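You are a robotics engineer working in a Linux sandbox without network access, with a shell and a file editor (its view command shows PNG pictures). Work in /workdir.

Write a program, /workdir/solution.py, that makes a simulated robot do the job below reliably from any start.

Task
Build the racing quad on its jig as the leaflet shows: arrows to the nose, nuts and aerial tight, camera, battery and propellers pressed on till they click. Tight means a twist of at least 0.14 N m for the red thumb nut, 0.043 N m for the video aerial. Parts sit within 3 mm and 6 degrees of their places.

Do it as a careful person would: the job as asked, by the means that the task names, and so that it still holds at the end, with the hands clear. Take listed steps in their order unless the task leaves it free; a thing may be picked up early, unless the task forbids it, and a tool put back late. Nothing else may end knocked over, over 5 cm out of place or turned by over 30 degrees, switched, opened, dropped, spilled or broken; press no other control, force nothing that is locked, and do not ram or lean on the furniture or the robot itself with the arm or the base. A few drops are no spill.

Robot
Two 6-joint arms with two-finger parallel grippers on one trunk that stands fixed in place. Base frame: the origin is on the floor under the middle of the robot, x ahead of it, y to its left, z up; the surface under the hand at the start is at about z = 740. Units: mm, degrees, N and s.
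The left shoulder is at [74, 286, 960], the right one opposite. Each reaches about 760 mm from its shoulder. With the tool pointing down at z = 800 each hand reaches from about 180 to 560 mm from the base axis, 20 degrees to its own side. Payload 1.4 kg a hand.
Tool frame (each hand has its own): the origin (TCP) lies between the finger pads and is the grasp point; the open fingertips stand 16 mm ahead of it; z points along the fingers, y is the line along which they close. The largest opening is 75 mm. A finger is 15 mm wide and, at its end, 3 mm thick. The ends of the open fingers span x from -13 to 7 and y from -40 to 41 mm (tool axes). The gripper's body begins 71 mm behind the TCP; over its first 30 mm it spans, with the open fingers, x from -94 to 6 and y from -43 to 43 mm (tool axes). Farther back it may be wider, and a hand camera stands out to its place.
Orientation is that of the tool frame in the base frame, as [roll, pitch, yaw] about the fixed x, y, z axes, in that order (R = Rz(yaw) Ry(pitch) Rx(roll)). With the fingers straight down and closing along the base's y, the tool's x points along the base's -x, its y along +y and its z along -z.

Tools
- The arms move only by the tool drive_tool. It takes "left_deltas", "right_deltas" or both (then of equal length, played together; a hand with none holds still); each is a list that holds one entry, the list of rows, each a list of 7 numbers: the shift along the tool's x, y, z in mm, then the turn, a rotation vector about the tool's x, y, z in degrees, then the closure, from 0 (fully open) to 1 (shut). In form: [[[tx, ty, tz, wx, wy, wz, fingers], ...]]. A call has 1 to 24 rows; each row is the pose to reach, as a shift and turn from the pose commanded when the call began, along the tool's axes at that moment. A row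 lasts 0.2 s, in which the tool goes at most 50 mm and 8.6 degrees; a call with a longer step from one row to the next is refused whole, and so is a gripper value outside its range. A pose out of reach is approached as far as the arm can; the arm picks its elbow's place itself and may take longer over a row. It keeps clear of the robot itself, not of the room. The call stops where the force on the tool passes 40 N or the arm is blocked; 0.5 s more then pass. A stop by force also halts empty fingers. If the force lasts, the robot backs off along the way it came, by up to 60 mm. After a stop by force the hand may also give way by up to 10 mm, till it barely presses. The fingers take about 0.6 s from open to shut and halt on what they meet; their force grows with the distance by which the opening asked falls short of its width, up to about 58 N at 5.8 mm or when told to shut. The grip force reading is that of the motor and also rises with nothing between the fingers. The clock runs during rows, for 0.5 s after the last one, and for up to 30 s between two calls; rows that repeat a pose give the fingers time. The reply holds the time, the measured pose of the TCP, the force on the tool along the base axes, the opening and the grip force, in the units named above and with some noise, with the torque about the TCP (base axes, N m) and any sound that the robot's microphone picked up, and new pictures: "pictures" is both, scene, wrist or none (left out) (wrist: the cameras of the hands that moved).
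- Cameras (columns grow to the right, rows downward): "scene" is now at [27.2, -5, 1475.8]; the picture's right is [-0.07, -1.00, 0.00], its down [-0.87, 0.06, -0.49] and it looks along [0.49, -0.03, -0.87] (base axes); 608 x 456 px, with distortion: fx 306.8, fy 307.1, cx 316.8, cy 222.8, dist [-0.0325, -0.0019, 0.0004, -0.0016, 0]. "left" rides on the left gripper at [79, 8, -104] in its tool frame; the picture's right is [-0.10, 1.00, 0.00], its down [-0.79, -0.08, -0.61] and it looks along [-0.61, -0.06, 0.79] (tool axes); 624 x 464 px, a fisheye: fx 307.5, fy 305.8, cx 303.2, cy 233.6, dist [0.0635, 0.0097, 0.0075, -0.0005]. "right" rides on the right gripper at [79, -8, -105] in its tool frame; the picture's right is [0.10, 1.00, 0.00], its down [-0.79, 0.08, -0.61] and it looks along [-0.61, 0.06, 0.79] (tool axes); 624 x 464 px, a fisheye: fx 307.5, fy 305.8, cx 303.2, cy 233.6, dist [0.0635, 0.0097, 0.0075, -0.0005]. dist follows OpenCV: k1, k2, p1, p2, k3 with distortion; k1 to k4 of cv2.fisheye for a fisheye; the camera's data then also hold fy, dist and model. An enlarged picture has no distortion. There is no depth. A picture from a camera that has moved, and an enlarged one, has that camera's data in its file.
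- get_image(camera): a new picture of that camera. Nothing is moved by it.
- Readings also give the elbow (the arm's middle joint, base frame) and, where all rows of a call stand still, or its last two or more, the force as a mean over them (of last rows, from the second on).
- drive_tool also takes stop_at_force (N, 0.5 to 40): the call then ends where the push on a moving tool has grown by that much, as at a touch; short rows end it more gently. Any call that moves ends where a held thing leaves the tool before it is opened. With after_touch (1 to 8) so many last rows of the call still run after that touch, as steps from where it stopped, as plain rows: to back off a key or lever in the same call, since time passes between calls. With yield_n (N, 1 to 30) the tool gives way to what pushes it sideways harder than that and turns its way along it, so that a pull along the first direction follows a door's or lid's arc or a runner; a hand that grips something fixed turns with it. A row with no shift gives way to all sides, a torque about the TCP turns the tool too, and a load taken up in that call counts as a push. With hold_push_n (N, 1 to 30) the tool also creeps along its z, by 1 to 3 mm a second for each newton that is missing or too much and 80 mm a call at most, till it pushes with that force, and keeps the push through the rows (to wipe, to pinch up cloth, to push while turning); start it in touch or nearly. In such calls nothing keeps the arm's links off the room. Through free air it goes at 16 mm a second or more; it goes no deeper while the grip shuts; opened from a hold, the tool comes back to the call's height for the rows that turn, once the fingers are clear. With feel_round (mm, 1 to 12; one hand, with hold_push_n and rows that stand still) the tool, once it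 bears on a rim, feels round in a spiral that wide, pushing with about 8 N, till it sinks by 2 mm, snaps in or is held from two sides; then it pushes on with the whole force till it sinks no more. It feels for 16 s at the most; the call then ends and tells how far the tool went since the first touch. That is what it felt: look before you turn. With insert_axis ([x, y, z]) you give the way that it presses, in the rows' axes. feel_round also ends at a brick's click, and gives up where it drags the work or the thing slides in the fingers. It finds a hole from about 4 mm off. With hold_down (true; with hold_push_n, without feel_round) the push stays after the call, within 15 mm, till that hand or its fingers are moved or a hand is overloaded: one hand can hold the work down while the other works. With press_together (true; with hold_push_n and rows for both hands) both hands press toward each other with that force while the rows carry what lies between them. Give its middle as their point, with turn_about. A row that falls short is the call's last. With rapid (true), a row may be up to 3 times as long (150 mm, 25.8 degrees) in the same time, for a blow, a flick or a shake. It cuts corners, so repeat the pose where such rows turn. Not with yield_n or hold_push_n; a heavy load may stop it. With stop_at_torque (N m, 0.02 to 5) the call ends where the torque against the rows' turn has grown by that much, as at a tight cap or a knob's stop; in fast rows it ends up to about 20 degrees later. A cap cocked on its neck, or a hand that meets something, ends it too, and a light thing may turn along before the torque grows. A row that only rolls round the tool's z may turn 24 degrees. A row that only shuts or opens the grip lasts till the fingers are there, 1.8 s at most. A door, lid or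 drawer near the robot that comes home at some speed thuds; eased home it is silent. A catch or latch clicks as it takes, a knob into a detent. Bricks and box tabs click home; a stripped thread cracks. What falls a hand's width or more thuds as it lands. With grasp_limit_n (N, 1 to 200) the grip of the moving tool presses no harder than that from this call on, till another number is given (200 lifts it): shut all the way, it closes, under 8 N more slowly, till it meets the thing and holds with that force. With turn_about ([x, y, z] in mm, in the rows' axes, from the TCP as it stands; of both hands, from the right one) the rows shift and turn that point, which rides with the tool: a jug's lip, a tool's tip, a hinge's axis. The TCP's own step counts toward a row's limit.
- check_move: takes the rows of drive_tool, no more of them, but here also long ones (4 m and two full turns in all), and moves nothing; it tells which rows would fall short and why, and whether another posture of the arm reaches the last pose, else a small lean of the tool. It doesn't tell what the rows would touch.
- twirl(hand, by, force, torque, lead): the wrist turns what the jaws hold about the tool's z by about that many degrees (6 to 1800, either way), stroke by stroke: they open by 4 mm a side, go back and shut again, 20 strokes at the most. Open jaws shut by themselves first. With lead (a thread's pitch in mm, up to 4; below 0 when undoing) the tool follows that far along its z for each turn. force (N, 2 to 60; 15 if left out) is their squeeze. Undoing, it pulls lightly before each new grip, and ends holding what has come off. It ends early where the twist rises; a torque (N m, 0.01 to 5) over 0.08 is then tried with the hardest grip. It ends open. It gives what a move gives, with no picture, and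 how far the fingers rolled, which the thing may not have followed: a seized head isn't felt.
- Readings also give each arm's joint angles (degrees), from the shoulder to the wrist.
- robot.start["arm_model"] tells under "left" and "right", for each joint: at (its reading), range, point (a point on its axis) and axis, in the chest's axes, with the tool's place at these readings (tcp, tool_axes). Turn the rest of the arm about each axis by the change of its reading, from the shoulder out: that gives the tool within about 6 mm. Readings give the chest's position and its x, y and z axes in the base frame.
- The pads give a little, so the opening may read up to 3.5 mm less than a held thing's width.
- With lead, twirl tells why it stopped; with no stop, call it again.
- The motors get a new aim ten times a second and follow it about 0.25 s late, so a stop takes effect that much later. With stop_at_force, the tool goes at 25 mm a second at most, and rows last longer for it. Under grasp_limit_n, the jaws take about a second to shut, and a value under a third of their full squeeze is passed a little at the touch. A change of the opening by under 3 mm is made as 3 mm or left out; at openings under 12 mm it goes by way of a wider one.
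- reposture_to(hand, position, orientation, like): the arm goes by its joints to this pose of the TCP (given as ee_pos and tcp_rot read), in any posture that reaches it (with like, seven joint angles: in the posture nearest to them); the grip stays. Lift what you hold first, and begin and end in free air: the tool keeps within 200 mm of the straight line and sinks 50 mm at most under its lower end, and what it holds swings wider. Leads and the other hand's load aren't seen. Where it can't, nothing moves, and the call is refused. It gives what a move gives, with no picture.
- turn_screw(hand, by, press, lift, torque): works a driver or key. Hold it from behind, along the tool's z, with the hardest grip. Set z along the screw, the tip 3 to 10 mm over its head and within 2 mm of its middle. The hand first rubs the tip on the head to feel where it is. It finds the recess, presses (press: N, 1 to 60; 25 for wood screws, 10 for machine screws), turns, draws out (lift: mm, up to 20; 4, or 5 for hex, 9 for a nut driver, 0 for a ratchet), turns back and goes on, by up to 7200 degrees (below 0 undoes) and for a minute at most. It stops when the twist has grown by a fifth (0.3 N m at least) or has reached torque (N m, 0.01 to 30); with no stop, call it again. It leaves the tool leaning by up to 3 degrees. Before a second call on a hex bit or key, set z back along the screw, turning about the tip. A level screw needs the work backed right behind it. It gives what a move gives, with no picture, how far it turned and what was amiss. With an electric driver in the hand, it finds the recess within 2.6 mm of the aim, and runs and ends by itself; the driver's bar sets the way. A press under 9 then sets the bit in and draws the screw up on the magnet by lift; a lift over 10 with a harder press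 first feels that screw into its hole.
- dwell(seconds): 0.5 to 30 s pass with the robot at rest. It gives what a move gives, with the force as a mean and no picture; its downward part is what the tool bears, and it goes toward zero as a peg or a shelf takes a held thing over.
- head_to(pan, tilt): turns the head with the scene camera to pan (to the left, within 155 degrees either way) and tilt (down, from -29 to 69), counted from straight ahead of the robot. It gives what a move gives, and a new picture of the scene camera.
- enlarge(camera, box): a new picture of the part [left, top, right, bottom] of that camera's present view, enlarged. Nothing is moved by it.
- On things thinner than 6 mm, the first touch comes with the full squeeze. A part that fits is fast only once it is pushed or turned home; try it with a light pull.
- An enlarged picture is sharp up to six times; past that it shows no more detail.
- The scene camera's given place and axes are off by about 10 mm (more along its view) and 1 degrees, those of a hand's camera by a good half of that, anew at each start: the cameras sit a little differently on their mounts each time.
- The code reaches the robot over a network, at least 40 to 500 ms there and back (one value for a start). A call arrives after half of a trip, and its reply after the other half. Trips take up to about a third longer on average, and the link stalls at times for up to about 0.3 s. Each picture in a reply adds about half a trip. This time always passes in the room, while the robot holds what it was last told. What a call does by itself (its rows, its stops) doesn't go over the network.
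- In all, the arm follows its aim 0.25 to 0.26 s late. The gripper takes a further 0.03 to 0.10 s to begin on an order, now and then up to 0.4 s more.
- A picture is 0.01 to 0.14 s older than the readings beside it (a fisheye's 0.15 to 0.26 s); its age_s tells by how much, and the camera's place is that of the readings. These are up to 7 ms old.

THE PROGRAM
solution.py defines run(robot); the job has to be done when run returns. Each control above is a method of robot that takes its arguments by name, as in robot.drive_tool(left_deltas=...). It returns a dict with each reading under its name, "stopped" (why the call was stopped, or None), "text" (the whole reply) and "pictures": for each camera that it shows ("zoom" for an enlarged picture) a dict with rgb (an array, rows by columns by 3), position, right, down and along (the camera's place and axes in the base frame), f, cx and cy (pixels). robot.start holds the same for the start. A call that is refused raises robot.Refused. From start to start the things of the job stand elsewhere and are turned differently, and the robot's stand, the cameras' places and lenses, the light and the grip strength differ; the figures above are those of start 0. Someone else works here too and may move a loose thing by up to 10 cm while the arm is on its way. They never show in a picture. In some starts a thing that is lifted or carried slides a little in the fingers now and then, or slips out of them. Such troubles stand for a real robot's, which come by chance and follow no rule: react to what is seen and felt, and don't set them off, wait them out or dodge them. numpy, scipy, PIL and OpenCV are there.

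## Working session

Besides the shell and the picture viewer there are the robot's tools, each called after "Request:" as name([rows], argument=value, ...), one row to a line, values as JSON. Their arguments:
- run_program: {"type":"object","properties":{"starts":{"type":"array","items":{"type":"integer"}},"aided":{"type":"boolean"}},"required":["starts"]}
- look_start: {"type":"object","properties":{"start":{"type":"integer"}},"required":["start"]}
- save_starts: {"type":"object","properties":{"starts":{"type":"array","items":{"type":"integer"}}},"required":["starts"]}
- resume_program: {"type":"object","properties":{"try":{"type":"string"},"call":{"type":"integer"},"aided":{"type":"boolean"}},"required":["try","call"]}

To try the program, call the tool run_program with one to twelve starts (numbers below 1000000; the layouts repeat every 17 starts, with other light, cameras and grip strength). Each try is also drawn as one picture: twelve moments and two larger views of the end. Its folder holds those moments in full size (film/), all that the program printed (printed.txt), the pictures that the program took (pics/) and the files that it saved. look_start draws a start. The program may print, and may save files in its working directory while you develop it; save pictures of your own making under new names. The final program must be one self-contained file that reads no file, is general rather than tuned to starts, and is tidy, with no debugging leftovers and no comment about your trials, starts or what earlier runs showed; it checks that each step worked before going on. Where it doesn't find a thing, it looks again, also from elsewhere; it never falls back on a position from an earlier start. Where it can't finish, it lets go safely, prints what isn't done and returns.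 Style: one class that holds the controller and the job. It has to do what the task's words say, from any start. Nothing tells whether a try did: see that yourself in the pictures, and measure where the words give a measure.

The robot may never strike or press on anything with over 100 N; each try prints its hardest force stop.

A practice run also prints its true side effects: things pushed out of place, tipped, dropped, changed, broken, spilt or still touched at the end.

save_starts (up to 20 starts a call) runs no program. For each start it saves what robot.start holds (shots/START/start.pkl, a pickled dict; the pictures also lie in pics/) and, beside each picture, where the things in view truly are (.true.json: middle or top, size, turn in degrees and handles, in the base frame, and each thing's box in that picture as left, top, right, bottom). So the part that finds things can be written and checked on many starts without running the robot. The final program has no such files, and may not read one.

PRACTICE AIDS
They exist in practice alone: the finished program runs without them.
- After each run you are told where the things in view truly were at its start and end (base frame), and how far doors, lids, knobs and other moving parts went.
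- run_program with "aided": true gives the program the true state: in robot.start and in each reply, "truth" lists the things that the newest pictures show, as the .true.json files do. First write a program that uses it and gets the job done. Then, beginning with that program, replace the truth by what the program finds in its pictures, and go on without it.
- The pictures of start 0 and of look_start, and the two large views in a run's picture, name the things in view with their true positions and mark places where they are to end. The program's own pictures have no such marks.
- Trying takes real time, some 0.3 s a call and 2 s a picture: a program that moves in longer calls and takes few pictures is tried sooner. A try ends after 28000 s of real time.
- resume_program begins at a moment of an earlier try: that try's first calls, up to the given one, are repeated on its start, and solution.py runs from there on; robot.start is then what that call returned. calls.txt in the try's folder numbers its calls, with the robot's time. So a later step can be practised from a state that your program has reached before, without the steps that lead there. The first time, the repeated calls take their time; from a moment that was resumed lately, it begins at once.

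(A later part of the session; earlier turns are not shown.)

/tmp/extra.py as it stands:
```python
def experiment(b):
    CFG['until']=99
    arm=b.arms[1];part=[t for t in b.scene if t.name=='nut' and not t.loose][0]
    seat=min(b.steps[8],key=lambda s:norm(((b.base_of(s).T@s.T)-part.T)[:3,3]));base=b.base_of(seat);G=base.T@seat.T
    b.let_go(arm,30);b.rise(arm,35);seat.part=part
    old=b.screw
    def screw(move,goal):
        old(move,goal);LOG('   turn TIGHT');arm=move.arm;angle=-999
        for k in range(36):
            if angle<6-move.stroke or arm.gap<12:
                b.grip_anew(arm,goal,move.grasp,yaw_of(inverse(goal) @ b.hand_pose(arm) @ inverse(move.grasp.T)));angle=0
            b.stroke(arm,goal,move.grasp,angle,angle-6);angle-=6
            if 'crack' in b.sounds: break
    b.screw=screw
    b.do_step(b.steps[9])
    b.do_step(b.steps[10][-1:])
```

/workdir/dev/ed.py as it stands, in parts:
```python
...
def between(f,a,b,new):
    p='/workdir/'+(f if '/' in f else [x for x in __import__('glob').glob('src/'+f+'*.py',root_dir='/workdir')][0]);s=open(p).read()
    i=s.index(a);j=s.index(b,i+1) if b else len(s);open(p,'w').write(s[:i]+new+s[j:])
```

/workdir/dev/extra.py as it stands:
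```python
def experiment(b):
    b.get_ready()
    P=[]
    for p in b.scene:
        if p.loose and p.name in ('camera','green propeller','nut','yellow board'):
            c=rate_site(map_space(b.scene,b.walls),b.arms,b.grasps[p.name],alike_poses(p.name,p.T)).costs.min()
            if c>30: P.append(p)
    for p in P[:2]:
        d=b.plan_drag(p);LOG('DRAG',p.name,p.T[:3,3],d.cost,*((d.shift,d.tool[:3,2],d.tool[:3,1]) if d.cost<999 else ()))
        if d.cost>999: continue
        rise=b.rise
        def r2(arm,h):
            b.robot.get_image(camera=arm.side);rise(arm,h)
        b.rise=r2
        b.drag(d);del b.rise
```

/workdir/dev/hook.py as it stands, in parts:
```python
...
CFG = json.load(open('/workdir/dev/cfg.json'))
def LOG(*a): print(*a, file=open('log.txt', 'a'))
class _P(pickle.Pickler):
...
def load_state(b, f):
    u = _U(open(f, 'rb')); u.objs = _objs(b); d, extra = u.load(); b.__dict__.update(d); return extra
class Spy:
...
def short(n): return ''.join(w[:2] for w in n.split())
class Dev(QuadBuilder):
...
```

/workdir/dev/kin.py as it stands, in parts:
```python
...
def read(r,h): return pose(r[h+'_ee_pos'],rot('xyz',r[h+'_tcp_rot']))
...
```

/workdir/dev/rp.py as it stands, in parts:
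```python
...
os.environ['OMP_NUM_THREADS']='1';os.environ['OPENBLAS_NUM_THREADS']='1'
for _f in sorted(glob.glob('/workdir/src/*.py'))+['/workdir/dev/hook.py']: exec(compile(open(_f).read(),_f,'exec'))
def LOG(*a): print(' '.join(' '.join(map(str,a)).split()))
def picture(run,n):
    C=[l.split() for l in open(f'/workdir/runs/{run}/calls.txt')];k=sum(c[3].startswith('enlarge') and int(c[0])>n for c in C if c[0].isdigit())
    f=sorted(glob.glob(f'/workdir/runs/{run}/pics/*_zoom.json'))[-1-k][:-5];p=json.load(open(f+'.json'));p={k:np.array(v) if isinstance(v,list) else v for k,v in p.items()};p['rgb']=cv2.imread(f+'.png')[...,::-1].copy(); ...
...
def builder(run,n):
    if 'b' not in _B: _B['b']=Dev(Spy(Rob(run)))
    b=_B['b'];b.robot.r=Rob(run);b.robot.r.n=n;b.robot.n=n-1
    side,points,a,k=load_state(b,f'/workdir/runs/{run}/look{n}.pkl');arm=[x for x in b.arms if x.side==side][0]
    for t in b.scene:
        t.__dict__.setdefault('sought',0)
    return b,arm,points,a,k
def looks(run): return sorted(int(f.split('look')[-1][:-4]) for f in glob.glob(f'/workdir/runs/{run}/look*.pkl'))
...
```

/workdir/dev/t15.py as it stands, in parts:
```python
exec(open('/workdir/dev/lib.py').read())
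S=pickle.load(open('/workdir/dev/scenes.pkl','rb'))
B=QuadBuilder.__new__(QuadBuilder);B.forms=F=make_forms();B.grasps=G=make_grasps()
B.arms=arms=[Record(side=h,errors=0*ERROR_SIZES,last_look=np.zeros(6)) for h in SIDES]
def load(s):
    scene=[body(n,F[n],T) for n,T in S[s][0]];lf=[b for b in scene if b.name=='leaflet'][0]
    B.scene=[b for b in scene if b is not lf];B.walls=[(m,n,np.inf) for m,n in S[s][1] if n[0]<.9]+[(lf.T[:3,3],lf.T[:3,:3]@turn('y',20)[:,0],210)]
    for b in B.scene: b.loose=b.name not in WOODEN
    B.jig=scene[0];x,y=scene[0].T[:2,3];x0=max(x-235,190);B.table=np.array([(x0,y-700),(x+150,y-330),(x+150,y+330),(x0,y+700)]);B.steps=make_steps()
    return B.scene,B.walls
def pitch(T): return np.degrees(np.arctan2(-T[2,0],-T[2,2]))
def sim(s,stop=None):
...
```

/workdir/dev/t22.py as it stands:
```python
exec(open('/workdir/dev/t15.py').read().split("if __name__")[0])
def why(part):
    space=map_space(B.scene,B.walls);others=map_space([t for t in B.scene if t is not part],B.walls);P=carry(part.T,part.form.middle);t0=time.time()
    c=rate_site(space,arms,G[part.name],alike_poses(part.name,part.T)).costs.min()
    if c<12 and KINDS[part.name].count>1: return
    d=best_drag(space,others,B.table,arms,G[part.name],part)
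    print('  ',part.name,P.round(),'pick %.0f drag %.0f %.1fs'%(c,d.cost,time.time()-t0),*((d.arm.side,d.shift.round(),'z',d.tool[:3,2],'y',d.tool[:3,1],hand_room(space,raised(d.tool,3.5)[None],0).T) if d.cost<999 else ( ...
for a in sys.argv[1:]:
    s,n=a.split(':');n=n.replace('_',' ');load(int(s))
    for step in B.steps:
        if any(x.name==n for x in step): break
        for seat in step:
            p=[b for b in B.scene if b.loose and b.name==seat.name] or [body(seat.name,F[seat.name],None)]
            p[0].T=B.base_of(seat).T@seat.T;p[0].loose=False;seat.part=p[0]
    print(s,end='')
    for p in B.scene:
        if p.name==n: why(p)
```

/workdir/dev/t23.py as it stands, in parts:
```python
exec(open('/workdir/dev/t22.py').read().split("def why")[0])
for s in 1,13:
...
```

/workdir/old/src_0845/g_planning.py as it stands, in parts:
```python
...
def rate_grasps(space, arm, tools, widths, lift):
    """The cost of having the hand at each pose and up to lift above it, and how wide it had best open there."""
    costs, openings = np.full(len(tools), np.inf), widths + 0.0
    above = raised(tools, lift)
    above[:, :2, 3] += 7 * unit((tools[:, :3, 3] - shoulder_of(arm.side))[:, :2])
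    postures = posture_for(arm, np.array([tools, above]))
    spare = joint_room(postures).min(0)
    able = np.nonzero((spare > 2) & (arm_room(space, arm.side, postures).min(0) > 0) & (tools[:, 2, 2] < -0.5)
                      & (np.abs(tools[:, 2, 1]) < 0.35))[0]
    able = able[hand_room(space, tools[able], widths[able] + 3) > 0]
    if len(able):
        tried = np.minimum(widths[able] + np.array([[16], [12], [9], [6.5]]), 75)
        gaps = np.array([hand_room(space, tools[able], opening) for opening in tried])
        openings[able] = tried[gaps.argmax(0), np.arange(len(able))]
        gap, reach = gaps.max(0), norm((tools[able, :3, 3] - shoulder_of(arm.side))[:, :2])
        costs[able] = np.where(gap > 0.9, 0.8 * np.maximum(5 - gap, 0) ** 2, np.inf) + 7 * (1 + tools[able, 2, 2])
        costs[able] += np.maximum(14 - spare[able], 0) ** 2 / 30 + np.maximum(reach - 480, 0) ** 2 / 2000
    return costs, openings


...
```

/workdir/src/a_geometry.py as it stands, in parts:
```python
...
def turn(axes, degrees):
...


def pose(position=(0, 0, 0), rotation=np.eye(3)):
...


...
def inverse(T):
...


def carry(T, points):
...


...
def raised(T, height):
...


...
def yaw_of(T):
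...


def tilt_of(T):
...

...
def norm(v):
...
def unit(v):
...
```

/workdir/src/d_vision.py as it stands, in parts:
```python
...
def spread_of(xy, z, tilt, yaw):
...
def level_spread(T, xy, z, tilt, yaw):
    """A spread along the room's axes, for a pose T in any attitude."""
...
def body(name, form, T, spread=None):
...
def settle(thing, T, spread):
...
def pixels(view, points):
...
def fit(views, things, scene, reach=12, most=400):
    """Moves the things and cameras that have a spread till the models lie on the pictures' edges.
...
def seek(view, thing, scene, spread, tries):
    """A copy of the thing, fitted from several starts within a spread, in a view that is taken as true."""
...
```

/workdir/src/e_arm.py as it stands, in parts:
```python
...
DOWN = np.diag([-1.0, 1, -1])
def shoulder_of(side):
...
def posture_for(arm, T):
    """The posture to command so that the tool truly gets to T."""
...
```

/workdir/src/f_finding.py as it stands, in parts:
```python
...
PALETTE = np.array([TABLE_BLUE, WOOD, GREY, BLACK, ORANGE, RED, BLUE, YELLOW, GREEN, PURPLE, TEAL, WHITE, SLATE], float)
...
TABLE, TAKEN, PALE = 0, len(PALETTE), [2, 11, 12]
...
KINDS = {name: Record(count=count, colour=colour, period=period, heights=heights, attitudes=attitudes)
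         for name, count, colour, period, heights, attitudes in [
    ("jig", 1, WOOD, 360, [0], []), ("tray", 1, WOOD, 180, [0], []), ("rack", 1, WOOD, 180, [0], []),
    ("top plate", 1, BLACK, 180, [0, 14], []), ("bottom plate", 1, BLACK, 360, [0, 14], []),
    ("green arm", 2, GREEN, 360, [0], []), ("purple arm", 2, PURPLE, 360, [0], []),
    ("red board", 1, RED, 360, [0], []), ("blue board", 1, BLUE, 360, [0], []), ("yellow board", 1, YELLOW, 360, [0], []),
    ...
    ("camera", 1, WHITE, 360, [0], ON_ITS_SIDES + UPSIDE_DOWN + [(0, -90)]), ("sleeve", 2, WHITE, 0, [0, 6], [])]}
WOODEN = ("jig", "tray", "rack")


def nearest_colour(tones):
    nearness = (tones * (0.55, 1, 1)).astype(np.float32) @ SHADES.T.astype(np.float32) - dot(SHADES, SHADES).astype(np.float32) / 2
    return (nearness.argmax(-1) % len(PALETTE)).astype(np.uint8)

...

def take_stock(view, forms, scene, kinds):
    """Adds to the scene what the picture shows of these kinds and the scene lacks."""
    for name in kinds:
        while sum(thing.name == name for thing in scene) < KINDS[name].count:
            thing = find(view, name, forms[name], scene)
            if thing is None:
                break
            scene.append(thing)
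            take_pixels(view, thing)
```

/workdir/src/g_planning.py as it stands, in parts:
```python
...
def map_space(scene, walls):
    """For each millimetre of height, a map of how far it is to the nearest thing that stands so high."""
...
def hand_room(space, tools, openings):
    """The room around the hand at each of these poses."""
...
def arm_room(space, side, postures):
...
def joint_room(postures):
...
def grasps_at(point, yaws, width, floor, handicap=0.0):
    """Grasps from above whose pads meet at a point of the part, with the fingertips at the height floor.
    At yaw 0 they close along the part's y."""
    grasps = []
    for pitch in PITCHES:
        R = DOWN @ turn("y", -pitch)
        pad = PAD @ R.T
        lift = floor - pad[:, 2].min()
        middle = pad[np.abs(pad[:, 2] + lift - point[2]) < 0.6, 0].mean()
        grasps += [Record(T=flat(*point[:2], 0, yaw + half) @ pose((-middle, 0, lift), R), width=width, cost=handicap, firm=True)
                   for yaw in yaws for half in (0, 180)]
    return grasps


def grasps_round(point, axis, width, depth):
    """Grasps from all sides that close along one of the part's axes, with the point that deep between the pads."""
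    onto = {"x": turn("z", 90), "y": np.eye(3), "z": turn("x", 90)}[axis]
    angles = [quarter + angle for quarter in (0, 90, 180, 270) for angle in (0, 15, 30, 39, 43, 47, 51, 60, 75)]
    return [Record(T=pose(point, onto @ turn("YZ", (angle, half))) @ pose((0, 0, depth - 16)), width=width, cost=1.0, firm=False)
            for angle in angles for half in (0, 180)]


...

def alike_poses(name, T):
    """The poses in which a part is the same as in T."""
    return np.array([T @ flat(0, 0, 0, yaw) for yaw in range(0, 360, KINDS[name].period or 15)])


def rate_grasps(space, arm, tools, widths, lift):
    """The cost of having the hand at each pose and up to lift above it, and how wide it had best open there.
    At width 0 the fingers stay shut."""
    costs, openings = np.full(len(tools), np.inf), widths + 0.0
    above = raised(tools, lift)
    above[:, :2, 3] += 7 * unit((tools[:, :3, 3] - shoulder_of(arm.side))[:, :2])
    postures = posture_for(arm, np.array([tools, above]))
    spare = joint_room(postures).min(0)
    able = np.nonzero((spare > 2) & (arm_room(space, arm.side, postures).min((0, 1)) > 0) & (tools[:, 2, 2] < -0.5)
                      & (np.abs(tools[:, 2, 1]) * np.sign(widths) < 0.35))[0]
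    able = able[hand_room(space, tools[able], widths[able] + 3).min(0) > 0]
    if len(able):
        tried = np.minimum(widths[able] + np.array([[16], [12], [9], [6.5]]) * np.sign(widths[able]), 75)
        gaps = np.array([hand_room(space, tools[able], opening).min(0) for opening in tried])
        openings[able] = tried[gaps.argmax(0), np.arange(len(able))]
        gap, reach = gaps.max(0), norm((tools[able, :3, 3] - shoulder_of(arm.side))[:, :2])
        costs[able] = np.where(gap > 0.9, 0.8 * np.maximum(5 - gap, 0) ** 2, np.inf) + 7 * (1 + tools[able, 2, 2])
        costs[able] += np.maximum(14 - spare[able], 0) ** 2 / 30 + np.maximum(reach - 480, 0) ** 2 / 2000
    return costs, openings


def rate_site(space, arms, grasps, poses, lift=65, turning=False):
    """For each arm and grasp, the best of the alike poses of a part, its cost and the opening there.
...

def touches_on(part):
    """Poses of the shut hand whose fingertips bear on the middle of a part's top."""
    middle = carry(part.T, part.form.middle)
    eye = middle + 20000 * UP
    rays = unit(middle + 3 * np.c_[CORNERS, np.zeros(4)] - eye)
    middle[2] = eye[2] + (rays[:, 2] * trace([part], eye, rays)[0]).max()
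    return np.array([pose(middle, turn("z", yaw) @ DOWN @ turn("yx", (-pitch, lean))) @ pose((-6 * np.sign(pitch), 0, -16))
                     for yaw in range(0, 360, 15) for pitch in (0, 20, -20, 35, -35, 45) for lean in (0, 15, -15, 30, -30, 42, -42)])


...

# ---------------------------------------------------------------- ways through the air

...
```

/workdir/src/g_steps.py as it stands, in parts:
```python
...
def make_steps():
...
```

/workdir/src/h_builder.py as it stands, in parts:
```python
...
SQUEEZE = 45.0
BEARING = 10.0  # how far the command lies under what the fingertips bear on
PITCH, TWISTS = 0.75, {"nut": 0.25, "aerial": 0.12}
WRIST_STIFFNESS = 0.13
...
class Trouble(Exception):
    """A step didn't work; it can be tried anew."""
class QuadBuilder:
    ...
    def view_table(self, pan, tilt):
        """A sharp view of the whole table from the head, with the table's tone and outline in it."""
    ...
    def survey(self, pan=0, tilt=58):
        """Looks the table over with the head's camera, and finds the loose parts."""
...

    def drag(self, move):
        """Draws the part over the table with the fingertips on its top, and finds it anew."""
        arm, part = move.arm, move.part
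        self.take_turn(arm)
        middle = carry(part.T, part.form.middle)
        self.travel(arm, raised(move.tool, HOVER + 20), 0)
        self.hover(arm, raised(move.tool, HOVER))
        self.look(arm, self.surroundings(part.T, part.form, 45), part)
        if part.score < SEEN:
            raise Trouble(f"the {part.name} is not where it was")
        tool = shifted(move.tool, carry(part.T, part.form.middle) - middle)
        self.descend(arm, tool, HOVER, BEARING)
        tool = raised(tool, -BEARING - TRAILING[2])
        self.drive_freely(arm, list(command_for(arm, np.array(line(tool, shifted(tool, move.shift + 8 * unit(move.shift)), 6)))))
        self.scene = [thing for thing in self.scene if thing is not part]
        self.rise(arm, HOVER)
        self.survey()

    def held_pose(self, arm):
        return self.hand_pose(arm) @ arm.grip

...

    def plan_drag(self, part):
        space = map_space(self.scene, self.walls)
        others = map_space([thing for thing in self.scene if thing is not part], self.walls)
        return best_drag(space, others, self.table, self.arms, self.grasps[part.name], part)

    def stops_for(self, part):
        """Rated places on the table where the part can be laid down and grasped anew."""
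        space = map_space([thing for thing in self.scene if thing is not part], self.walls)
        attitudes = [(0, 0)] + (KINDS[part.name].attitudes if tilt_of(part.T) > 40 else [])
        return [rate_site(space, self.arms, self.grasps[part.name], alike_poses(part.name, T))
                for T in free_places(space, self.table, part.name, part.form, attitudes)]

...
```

View /workdir/v/a.png

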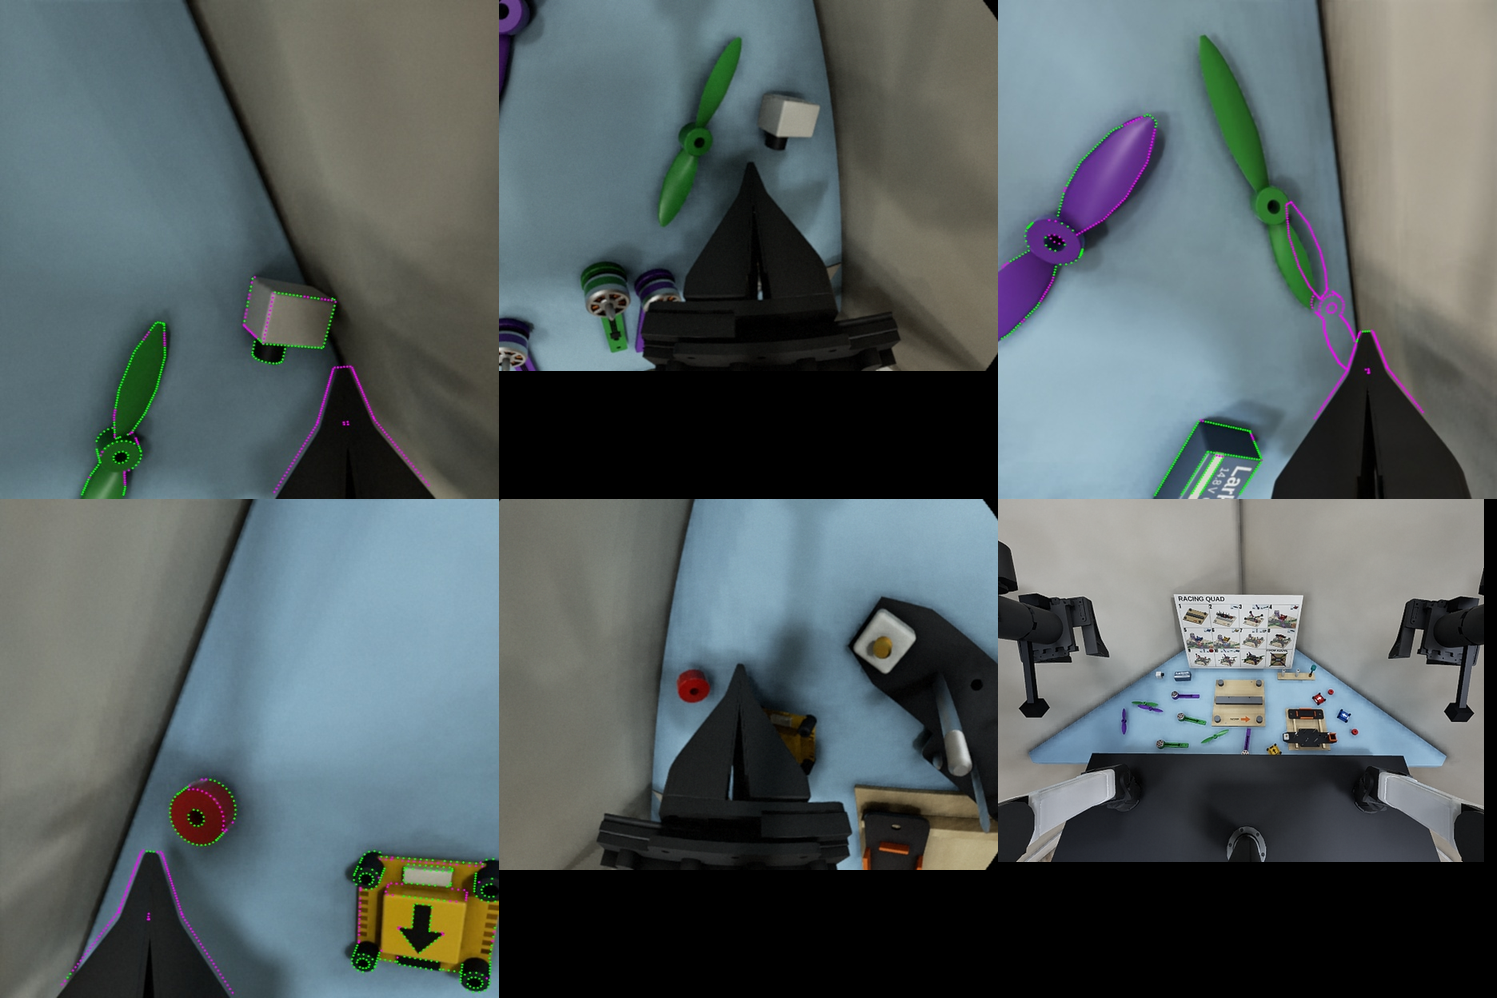

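```bash
cd /workdir; cat runs/026_start9/calls.txt | cut -c1-140 | head -14; cat > dev/t24.py <<'E'
# replay a head survey that ends at call n of a run
exec(open('/workdir/dev/rp.py').read().split("if __name__")[0])
class HeadRob(Rob):
    def __init__(s,run,n): super().__init__(run);s.n=n
    def head_to(s,**k):
        lens=dict(s.start['pictures']['scene']);return dict(pictures=dict(scene=lens))
    def enlarge(s,**k): s.n+=1;return dict(pictures=dict(zoom=picture(s.run,s.n)))
def head_calls(run): return [int(l.split()[0]) for l in open(f'/workdir/runs/{run}/calls.txt') if 'head_to' in l]
def head_builder(run,n,state=None):
    b=Dev(Spy(HeadRob(run,n)))
    if state: load_state(b,f'/workdir/runs/{run}/{state}.pkl')
    for a in b.arms: a.parked=True;a.held=None
    return b
if __name__=='__main__':
    run=sys.argv[1];b=head_builder(run,head_calls(run)[0]);v=b.view_table(0,58);scene=[]
    take_stock(v,b.forms,scene,WOODEN);print([(t.name,t.score,t.merit) for t in scene])
    im=np.vstack([v.rgb.astype('u1'),np.vstack([PALETTE,[255,0,255]]).astype('u1')[v.labels]]);cv2.polylines(im,[v.outline.astype(np.int32)],True,(255,0,0),2)
    cv2.imwrite('/workdir/v/a.png',cv2.resize(im,None,fx=.6,fy=.6,interpolation=cv2.INTER_AREA)[...,::-1])
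E
python dev/t24.py 026_start9
```

```text
1 2.5 s drive_tool
2 4.4 s drive_tool
3 5.7 s head_to
4 6.0 s enlarge
5 6.3 s enlarge
6 6.6 s enlarge
7 6.8 s enlarge
8 7.1 s enlarge
9 7.3 s enlarge
10 7.6 s enlarge
11 7.9 s enlarge
12 8.1 s enlarge
[('jig', np.float64(0.435), np.float64(1.2255844155844156)), ('rack', np.float64(0.885), np.float64(1.5704304635761588))]
```

View /workdir/v/a.png

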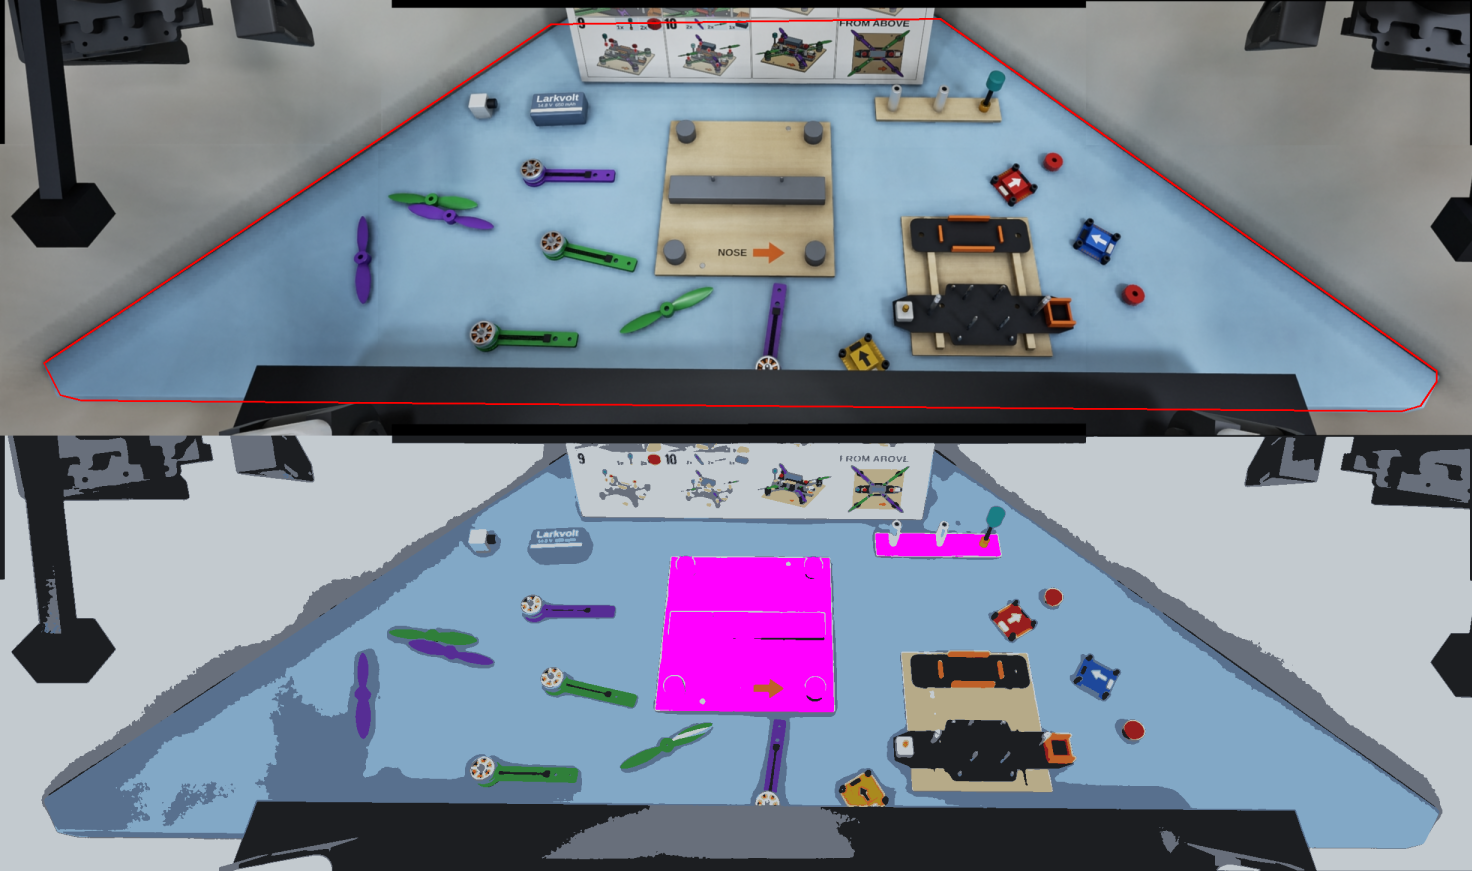

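```bash
cd /workdir; ./ed <<'E'
sub('f_','CREDIT[PALE, TABLE] = -0.5\n','CREDIT[PALE, TABLE] = -0.5\nCREDIT[1, 3:5] = 0.4  # the plates may cover the wood\n')
between('h_','''        scene = []
        take_stock(view, self.forms, scene, WOODEN)''','''        for thing in scene:
            settle(thing, thing.T, level_spread(thing.T, 2.5''','''        scene = []
        for name in WOODEN:
            take_stock(view, self.forms, scene, [name])
            if not scene or scene[-1].name != name:
                raise Trouble(f"the {name} was not found")
            view.spread = spread_of(7, 12, 1, 1)
            fit([view], scene, scene, 8)
            view.spread = None
''')
E
cat > dev/t25.py <<'E'
# first survey on all recorded starts
exec(open('/workdir/dev/t24.py').read().split("if __name__=='__main__':\n    run")[0])
class OldRob:
    Refused=KeyError
    def __init__(s,n): s.L=pickle.load(open(f'/workdir/runs/009_start{n}/log.pkl','rb'));s.start=s.L[0];s.k=2
    def head_to(s,**k): return s.L[2]
    def enlarge(s,**k): s.k+=1;return s.L[min(s.k,len(s.L)-3)]
def first(name):
    if name.isdigit():
        b=Dev(Spy(OldRob(name)))
        for a in b.arms: a.parked=True
    else: b=head_builder(name,head_calls(name)[0])
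    return b
if __name__=='__main__':
  LOG=lambda *a:0
  for name in sys.argv[1:]:
    b=first(name);t0=time.time()
    try: b.survey()
    except Trouble as e: print(name,e);continue
    print(name,'%.0fs'%(time.time()-t0),'jig %.0f'%yaw_of(b.jig.T),len(b.walls),'missing',[n for n in KINDS for _ in range(KINDS[n].count-sum(t.name==n for t in b.scene))],[(short(t.name),round(100*t.score),round(100*t.merit)) for t in b.scene if t.merit<1.1 or t.score<.5],
      [(short(t.name),round(tilt_of(t.T))) for t in b.scene if tilt_of(t.T)>1.5],flush=True)
    pickle.dump(([(t.name,t.T) for t in b.scene],b.walls,b.table),open(f'/workdir/dev/sc_{name}.pkl','wb'))
E
(python dev/t25.py 0 1 2 3 4 5 6 7 8 026_start2 > /tmp/a.txt 2>&1 &  python dev/t25.py 9 10 11 12 13 14 15 026_start9 026_start14 026_start7 > /tmp/b.txt 2>&1; wait); cat /tmp/a.txt /tmp/b.txt | cut -c1-250
```

```text
0 6s jig 90 3 missing [] [] [('ca', 90)]
1 6s jig -90 3 missing [] [('blbo', 71, 94)] [('bopl', 5), ('ca', 90)]
2 6s jig -89 3 missing [] [] [('ca', 90)]
3 6s jig -90 3 missing [] [] [('ca', 90)]
4 7s jig -89 3 missing [] [('tr', 47, 110)] []
5 6s jig -90 3 missing [] [] [('bopl', 13), ('ca', 90)]
6 6s jig -90 3 missing [] [] [('bopl', 8)]
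7 7s jig -89 3 missing [] [] [('ca', 90)]
8 4s jig -90 3 missing ['red board', 'green propeller', 'green propeller', 'purple propeller', 'camera'] [('pupr', 54, 82)] []
026_start2 6s jig -89 3 missing [] [] [('ca', 90)]
9 7s jig 90 3 missing [] [] []
10 6s jig -89 3 missing [] [] [('bopl', 3), ('ca', 90)]
11 6s jig -90 3 missing [] [] [('ca', 90)]
12 6s jig -89 3 missing [] [] []
13 6s jig -90 3 missing ['nut'] [] [('bopl', 7), ('ca', 90)]
14 6s jig -90 3 missing [] [] [('bopl', 6), ('ca', 90)]
15 6s jig -91 3 missing [] [] [('ca', 90)]
026_start9 7s jig 90 3 missing [] [] []
026_start14 6s jig -90 3 missing [] [] [('bopl', 6), ('ca', 90)]
026_start7 7s jig -89 3 missing [] [] [('ca', 90)]
```

```bash
cd /workdir; ./ed <<'E'
sub('f_','''def take_stock(''','''def best_twin(view, thing, scene):
    """Of the poses in which the thing looks much the same, takes the one whose edges show best; tells if that is a new one."""
    middle = pose(thing.form.middle)
    twins = [seek(view, body(thing.name, thing.form, thing.T @ middle @ pose(rotation=turn("xz", angles)) @ inverse(middle)),
                  [other for other in scene if other is not thing], level_spread(thing.T, 2, 0.3, 0.3, 2), 2)
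             for angles in [(0, 0)] + TWINS.get(thing.name, [])]
    best = max(twins, key=lambda twin: twin.score + 0.02 * (twin is twins[0]))
    if DEBUG: print(short(thing.name), [round(100 * t.score) for t in twins], end=' ')
    if best is not twins[0]:
        settle(thing, best.T, thing.spread)
    return best is not twins[0]


def take_stock(''',
'''WOODEN = ("jig", "tray", "rack")
''','''WOODEN = ("jig", "tray", "rack")

# The turns about x and z after which a thing looks nearly the same.
TWINS = {"jig": [(0, 180)], "camera": [(180, 0)], "nut": [(180, 0)],
         **{f"{colour} board": [(0, 90), (0, 180), (0, 270)] for colour in ("red", "blue", "yellow")}}
''')
sub('h_','''            view.spread = None
        for thing in scene:
            settle(thing, thing.T, level_spread(thing.T, 2.5''','''            view.spread = None
        best_twin(view, scene[0], scene)
        for thing in scene:
            settle(thing, thing.T, level_spread(thing.T, 2.5''')
sub('dev/hook.py',"def LOG(*a)","DEBUG = 0\ndef LOG(*a)")
sub('dev/t25.py',"  LOG=lambda *a:0","  LOG=lambda *a:0;DEBUG=1","    print(name,'%.0fs'","    for t in b.scene:\n        if t.name in TWINS and t.loose: best_twin(b.V,t,b.scene)\n    print(name,'%.0fs'","    try: b.survey()","    vt=b.view_table\n    def keep(*a): b.V=vt(*a);return b.V\n    b.view_table=keep\n    try: b.survey()")
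E
(python dev/t25.py 0 1 2 3 4 5 6 7 026_start2 > /tmp/a.txt 2>&1 &  python dev/t25.py 9 10 11 12 13 14 15 026_start9 026_start14 026_start7 > /tmp/b.txt 2>&1; wait); cat /tmp/a.txt /tmp/b.txt | sed 's/, / /g; s/missing.*//' | cut -c1-250
```

```text
ji [92 98] rebo [74 57 62 62] blbo [64 53 55 73] yebo [80 53 61 57] nu [90 45] nu [87 40] ca [86 67] 0 7s jig -90 3 
ji [98 92] rebo [72 53 60 52] blbo [73 57 56 57] yebo [77 59 63 59] nu [92 45] nu [84 39] ca [87 87] 1 6s jig -90 3 
ji [98 90] rebo [83 57 64 61] blbo [77 58 54 59] yebo [77 56 57 50] nu [87 41] nu [81 38] ca [81 56] 2 6s jig -89 3 
ji [98 91] rebo [80 60 67 65] blbo [72 52 56 55] yebo [81 63 63 58] nu [82 36] nu [78 36] ca [86 73] 3 6s jig -90 3 
ji [95 90] rebo [74 57 56 53] blbo [81 60 57 62] yebo [67 55 58 59] nu [88 44] nu [79 34] ca [88 73] 4 7s jig -89 3 
ji [98 92] rebo [78 65 66 57] blbo [73 60 52 53] yebo [68 53 52 55] nu [88 43] nu [82 36] ca [95 73] 5 6s jig -90 3 
ji [99 90] rebo [85 59 62 64] blbo [74 57 49 57] yebo [76 57 59 61] nu [81 40] nu [76 33] ca [85 65] 6 7s jig -90 3 
ji [98 91] rebo [70 55 52 53] blbo [70 48 52 51] yebo [71 55 55 55] nu [89 47] nu [85 40] ca [80 73] 7 7s jig -89 3 
ji [97 90] rebo [81 56 61 58] blbo [76 57 56 59] yebo [74 55 56 51] nu [87 41] nu [84 38] ca [81 58] 026_start2 6s jig -89 3 
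ji [92 99] rebo [84 56 61 61] blbo [63 50 54 60] yebo [60 50 47 43] nu [86 35] nu [81 37] ca [80 63] 9 7s jig -90 3 
ji [92 87] rebo [75 59 65 63] blbo [67 51 46 56] yebo [71 57 58 53] nu [79 34] nu [77 34] ca [77 68] 10 6s jig -89 3 
ji [97 91] rebo [79 60 62 55] blbo [73 49 51 49] yebo [75 52 54 50] nu [82 39] nu [79 33] ca [89 62] 11 6s jig -90 3 
ji [99 92] rebo [74 53 54 58] blbo [69 54 50 48] yebo [72 50 55 55] nu [79 35] nu [76 34] ca [87 72] 12 7s jig -89 3 
ji [97 92] rebo [78 57 65 59] blbo [82 60 57 63] yebo [81 56 59 53] nu [78 33] ca [88 85] 13 7s jig -90 3 
ji [97 90] rebo [87 62 67 65] blbo [70 52 52 63] yebo [77 61 63 58] nu [84 42] nu [79 38] ca [85 65] 14 7s jig -90 3 
ji [98 90] rebo [79 55 60 61] blbo [74 52 52 57] yebo [65 52 54 53] nu [91 44] nu [80 35] ca [90 71] 15 6s jig -91 3 
ji [92 99] rebo [84 56 60 59] blbo [65 50 53 59] yebo [60 49 48 44] nu [85 37] nu [83 38] ca [78 62] 026_start9 7s jig -90 3 
ji [97 90] rebo [88 64 68 66] blbo [68 51 56 61] yebo [77 60 60 56] nu [81 39] nu [79 37] ca [87 64] 026_start14 6s jig -90 3 
ji [98 91] rebo [69 57 49 54] blbo [70 48 51 53] yebo [72 54 55 55] nu [85 40] nu [87 40] ca [85 76] 026_start7 7s jig -89 3 
```

```bash
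cd /workdir; ./ed <<'E'
between('g_p','def touches_on','# ---------------------------------------------------------------- ways through','')
sub('g_p','''def alike_poses(''','''def pinches_on(part):
    """Rough grasps from many sides, on any piece of a part as it lies.  The part may turn in them."""
    turns = part.T[:3, :3].T @ np.array([turn("z", yaw) @ DOWN @ turn("yx", (-pitch, lean)) for yaw in range(0, 360, 15)
                                         for pitch in (0, 15, -15, 30, -30, 42) for lean in (0, 10, -10, 19, -19, 27, -27)])
    grasps = []
    for piece, middle in zip(part.form.solids, part.form.middles):
        rates = np.array([1, -1])[:, None, None] * (turns[:, :, 1] @ piece.faces[:, :3].T)
        ends = -(piece.faces @ (*middle, 1)) / np.maximum(rates, 1e-6)
        square = np.take_along_axis(rates, ends.argmin(2)[..., None], 2).min((0, 2))
        for R, (ahead, behind), squareness in zip(turns, ends.min(2).T, square):
            if squareness > 0.83 and 4 < ahead + behind < 60 and np.ptp(piece.corners @ part.T[2, :3]) > 4.5:
                grasps += [Record(T=pose(middle, R) @ pose((0, (ahead - behind) / 2, depth - 16)), width=ahead + behind, firm=False,
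                                  rough=True, cost=20 - depth + 50 * (1 - squareness) + norm(middle - part.form.middle) / 10)
                           for depth in (0.5, 3, 6)]
    return grasps


def alike_poses(''',
'cost=handicap, firm=True)','cost=handicap, firm=True, rough=False)',
'width=width, cost=1.0, firm=False)\n','width=width, cost=1.0, firm=False,\n                   rough=False)',
'rough=False)            for angle','rough=False) for angle',
'(np.abs(tools[:, 2, 1]) * np.sign(widths) < 0.35)','(np.abs(tools[:, 2, 1]) < 0.5)',
' * np.sign(widths[able]), 75)',', 75)',
'''open there.
    At width 0 the fingers stay shut."""''','''open there."""''')
between('h_','    def drag(self','    def held_pose','')
between('h_','    def plan_drag(self','    def stops_for','')
sub('h_','BEARING = 10.0  # how far the command lies under what the fingertips bear on\n','')
sub('dev/t15.py',"S=pickle.load(open('/workdir/dev/scenes.pkl','rb'))","DEBUG=0",)
between('dev/t15.py','def load(s)','def pitch','''def load(s):
    things,B.walls,B.table=pickle.load(open(f'/workdir/dev/sc_{s}.pkl','rb'));B.scene=[body(n,F[n],T) for n,T in things]
    for b in B.scene: b.loose=b.name not in WOODEN
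    B.jig=B.scene[0];B.steps=make_steps()
    return B.scene,B.walls
''')
between('dev/t22.py','def why','for a in sys','''def why(part):
    space=map_space(B.scene,B.walls);P=carry(part.T,part.form.middle);t0=time.time()
    c=rate_site(space,arms,G[part.name],alike_poses(part.name,part.T)).costs.min()
    if c<12 and KINDS[part.name].count>1: return
    g=pinches_on(part);r=rate_site(space,arms,g,part.T[None]);C=r.costs+[x.cost for x in g];a,k=np.unravel_index(C.argmin(),C.shape);T=part.T@g[k].T
    print('  ',part.name,P.round(),'pick %.0f pinch %.0f n %d/%d %.1fs'%(c,C.min(),np.isfinite(C).sum(),len(g),time.time()-t0),'w %.0f'%g[k].width,carry(g[k].T,(0,0,16)).round(),'z',T[:3,2],'y',T[:3,1],hand_room(space,T[None],r.openings[a,k]).T)
''')
E
python dev/t22.py 1:red_board 2:camera 5:camera 12:camera 7:green_propeller 9:purple_arm 9:yellow_board 9:green_propeller 13:bottom_plate 13:red_board 14:nut 15:green_propeller
```

```text
1   red board [ 587. -366.  746.] pick inf pinch inf n 0/13248 0.4s w 26 [0. 0. 7.] z [ 0.  0. -1.] y [-0.26  0.97 -0.  ] [[ -0.62 -33.48]]
2   camera [514. 513. 750.] pick inf pinch inf n 0/3888 0.1s w 19 [-0. -0. 13.] z [-0. -0. -1.] y [-0.  1.  0.] [[ -0.62 -43.97]]
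5   camera [518. 397. 750.] pick 1 pinch 16 n 18/3888 0.1s w 27 [ 3. -5. 14.] z [ 0.35  0.35 -0.87] y [-0.71  0.71  0.  ] [[6.04 7.15]]
12   camera [507. 368. 753.] pick 1 pinch inf n 0/3888 0.2s w 19 [ 0. -0. 13.] z [ 0. -0. -1.] y [0. 1. 0.] [[ -0.62 -21.43]]
7   green propeller [505. 377. 745.] pick inf pinch inf n 0/3240 0.1s w 14 [-0.  0.  5.] z [-0.  0. -1.] y [ 0.  1. -0.] [[ -0.62 -41.99]]
99   yellow board [202. -85. 746.] pick inf pinch 23 n 7/13464 1.3s w 7 [ 15. -15.   6.] z [-0.48  0.13 -0.87] y [0.26 0.97 0.  ] [[5.38 8.78]]
9   green propeller [372. 386. 745.] pick inf pinch inf n 0/3240 0.2s w 14 [-0.  0.  5.] z [-0. -0. -1.] y [0. 1. 0.] [[-0.62  6.27]]
13   bottom plate [ 437. -393.  777.] pick 0 pinch 19 n 1180/25776 2.0s w 5 [53. -0. 18.] z [ 0.22  0.13 -0.97] y [-0.5   0.87  0.  ] [[ 7.38 19.47]]
13   red board [ 592. -360.  746.] pick inf pinch inf n 0/13176 0.3s w 24 [-0. -0.  7.] z [ 0. -0. -1.] y [-0.5   0.87  0.  ] [[ -0.62 -24.5 ]]
14   nut [ 524. -493.  747.] pick inf pinch 26 n 5/2736 0.1s w 20 [ 1. -1.  6.] z [ 0.28 -0.16 -0.95] y [-0.82  0.47 -0.33] [[3.38 2.29]]
15   green propeller [585. 475. 745.] pick inf pinch inf n 0/3240 0.1s w 14 [0. 0. 5.] z [ 0.  0. -1.] y [ 0.  1. -0.] [[ -0.62 -31.  ]]
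```

```bash
cd /workdir; ./ed <<'E'
sub('g_p','widths[able] + 3).min(0) > 0]','widths[able] + 6.5).min(0) > -0.7]')
E
python dev/t22.py 1:red_board 2:camera 5:camera 12:camera 7:green_propeller 9:purple_arm 9:yellow_board 9:green_propeller 13:red_board 14:nut 15:green_propeller | cut -c1-150
cat > dev/t23.py <<'E'
exec(open('/workdir/dev/t22.py').read().split("def why")[0])
for s,n,k in (2,'camera',0),(13,'red board',0),(1,'red board',0),(7,'green propeller',1),(15,'green propeller',1):
    load(s);B.scene=[t for t in B.scene if t.name!='bottom plate'];part=max([t for t in B.scene if t.name==n],key=lambda t:t.T[0,3]);space=map_space(B.scene,B.walls)
    g=pinches_on(part);tools=part.T@np.array([x.T for x in g]);w=np.array([x.width for x in g]);arm=arms[int(part.T[1,3]<0)]
    above=raised(tools,65);above[:,:2,3]+=7*unit((tools[:,:3,3]-shoulder_of(arm.side))[:,:2])
    q=posture_for(arm,np.array([tools,above]));j=joint_room(q).min(0);a=arm_room(space,arm.side,q).min(1);h=np.array([hand_room(space,tools,w+o) for o in (6.5,9,12,16)]);h=h[h.min(1).argmax(0),:,np.arange(len(g))].T
    m=np.min([j-2,a[0],a[1],np.where(h[0]>.9,9,-99),h[1]-.9],0)
    for k in np.argsort(-m)[:3]: print(s,'j',j[k].round(),a[:,k],h[:,k],tools[k,:3,2],tools[k,:3,1],w[k].round(),carry(g[k].T,(0,0,16)).round())
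E
python dev/t23.py
```

```text
1   red board [ 587. -366.  746.] pick inf pinch 33 n 1/13248 0.5s w 8 [ 15. -15.   6.] z [ 0.31 -0.08 -0.95] y [-0.91  0.24 -0.33] [[2.04 4.45]]
2   camera [514. 513. 750.] pick inf pinch inf n 0/3888 0.1s w 19 [-0. -0. 13.] z [-0. -0. -1.] y [-0.  1.  0.] [[ -0.62 -43.97]]
5   camera [518. 397. 750.] pick 1 pinch 16 n 52/3888 0.3s w 27 [ 3. -5. 14.] z [ 0.35  0.35 -0.87] y [-0.71  0.71  0.  ] [[6.04 7.15]]
12   camera [507. 368. 753.] pick 1 pinch 16 n 136/3888 0.3s w 20 [-1.  1.  7.] z [ 0.17  0.26 -0.95] y [ 0.98 -0.    0.17] [[5.04 7.8 ]]
7   green propeller [505. 377. 745.] pick inf pinch inf n 0/3240 0.1s w 14 [-0.  0.  5.] z [-0.  0. -1.] y [ 0.  1. -0.] [[ -0.62 -41.99]]
99   yellow board [202. -85. 746.] pick inf pinch 23 n 12/13464 1.4s w 7 [ 15. -15.   6.] z [-0.48  0.13 -0.87] y [0.26 0.97 0.  ] [[5.38 8.78]]
9   green propeller [372. 386. 745.] pick inf pinch 33 n 1/3240 0.5s w 14 [0. 0. 5.] z [-0.17  0.04 -0.98] y [ 0.95 -0.25 -0.17] [[1.71 3.63]]
13   red board [ 592. -360.  746.] pick inf pinch 38 n 1/13176 0.4s w 8 [-15. -15.   6.] z [ 0.38 -0.14 -0.91] y [-0.47  0.82 -0.33] [[1.04 2.85]]
14   nut [ 524. -493.  747.] pick inf pinch 26 n 5/2736 0.1s w 20 [ 1. -1.  6.] z [ 0.28 -0.16 -0.95] y [-0.82  0.47 -0.33] [[3.38 2.29]]
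15   green propeller [585. 475. 745.] pick inf pinch inf n 0/3240 0.2s w 14 [0. 0. 5.] z [ 0.  0. -1.] y [ 0.  1. -0.] [[ -0.62 -31.  ]]
2 j -4.0 [19.38 39.1 ] [1.71 5.97] [ 0.4   0.41 -0.82] [ 0.91 -0.24  0.33] 13.0 [14. -0. 18.]
2 j -5.0 [19.38 33.14] [2.71 2.94] [ 0.27  0.44 -0.85] [ 0.95 -0.25  0.17] 12.0 [14. -0. 18.]
2 j 7.0 [19.38  4.67] [  1.04 -14.21] [ 0.17  0.26 -0.95] [ 0.98 -0.    0.17] 27.0 [-0. -0. 13.]
13 j 47.0 [19.38  8.01] [1.04 2.85] [ 0.38 -0.14 -0.91] [-0.47  0.82 -0.33] 8.0 [-15. -15.   6.]
13 j 52.0 [19.38 -0.81] [ 1.71 -0.89] [ 0.51  0.12 -0.85] [-0.49  0.85 -0.17] 7.0 [-15. -15.   6.]
13 j 22.0 [19.38 10.6 ] [ 1.04 -3.5 ] [ 0.15 -0.5  -0.85] [ 0.98 -0.    0.17] 7.0 [-15.  15.   6.]
1 j 40.0 [19.38 17.32] [2.04 4.45] [ 0.31 -0.08 -0.95] [-0.91  0.24 -0.33] 8.0 [ 15. -15.   6.]
1 j 53.0 [19.38  0.57] [1.04 0.45] [ 0.51  0.12 -0.85] [-0.49  0.85 -0.17] 7.0 [15. 15.  6.]
1 j 5.0 [19.38  6.49] [ 1.04 -1.78] [ 0.02 -0.52 -0.85] [ 0.95 -0.25  0.17] 7.0 [ 15. -15.   6.]
7 j 46.0 [19.38 -0.75] [ 2.04 -0.84] [ 0.23  0.23 -0.95] [0.67 0.67 0.33] 15.0 [-0. -0.  5.]
7 j -9.0 [19.38 -4.28] [ 2.04 -1.94] [ 0.23  0.23 -0.95] [-0.67 -0.67 -0.33] 15.0 [-0. -0.  5.]
7 j 33.0 [ 19.38 -15.64] [ 2.04 -8.27] [ 0.12  0.12 -0.98] [0.7  0.7  0.17] 14.0 [-0. -0.  5.]
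15 j 14.0 [19.38 -7.49] [ 2.04 -3.13] [ 0.31  0.02 -0.95] [0.49 0.85 0.17] 14.0 [-0. -0.  5.]
15 j 15.0 [19.38 -7.87] [3.38 3.01] [ 0.3  -0.06 -0.95] [0.7  0.7  0.17] 14.0 [-0. -0.  5.]
15 j 1.0 [19.38 -8.5 ] [ 2.71 -2.9 ] [ 0.02  0.31 -0.95] [-0.85 -0.49 -0.17] 14.0 [ 0. -0.  5.]
```

```bash
cd /workdir; cat > dev/t23.py <<'E'
exec(open('/workdir/dev/t24.py').read().split("if __name__=='__main__':\n    run")[0])
ims=[]
for run,P in ('026_start14',(516,-492,747)),('026_start2',(526,495,750)):
  for n in head_calls(run):
    b=head_builder(run,n);v=b.view_table(0,58);u=pixels(v,np.array(P,float)).astype(int);ims.append(cv2.resize(v.rgb[u[1]-60:u[1]+60,u[0]-60:u[0]+60].astype('u1'),None,fx=3,fy=3,interpolation=cv2.INTER_CUBIC))
im=cv2.imread('/workdir/runs/026_start14/pics/037_right.png')[170:290,180:300,::-1];ims.append(cv2.resize(im,None,fx=3,fy=3,interpolation=cv2.INTER_CUBIC))
cv2.imwrite('/workdir/v/a.png',np.hstack(ims)[...,::-1])
E
python dev/t23.py
```

```text
(no output)
```

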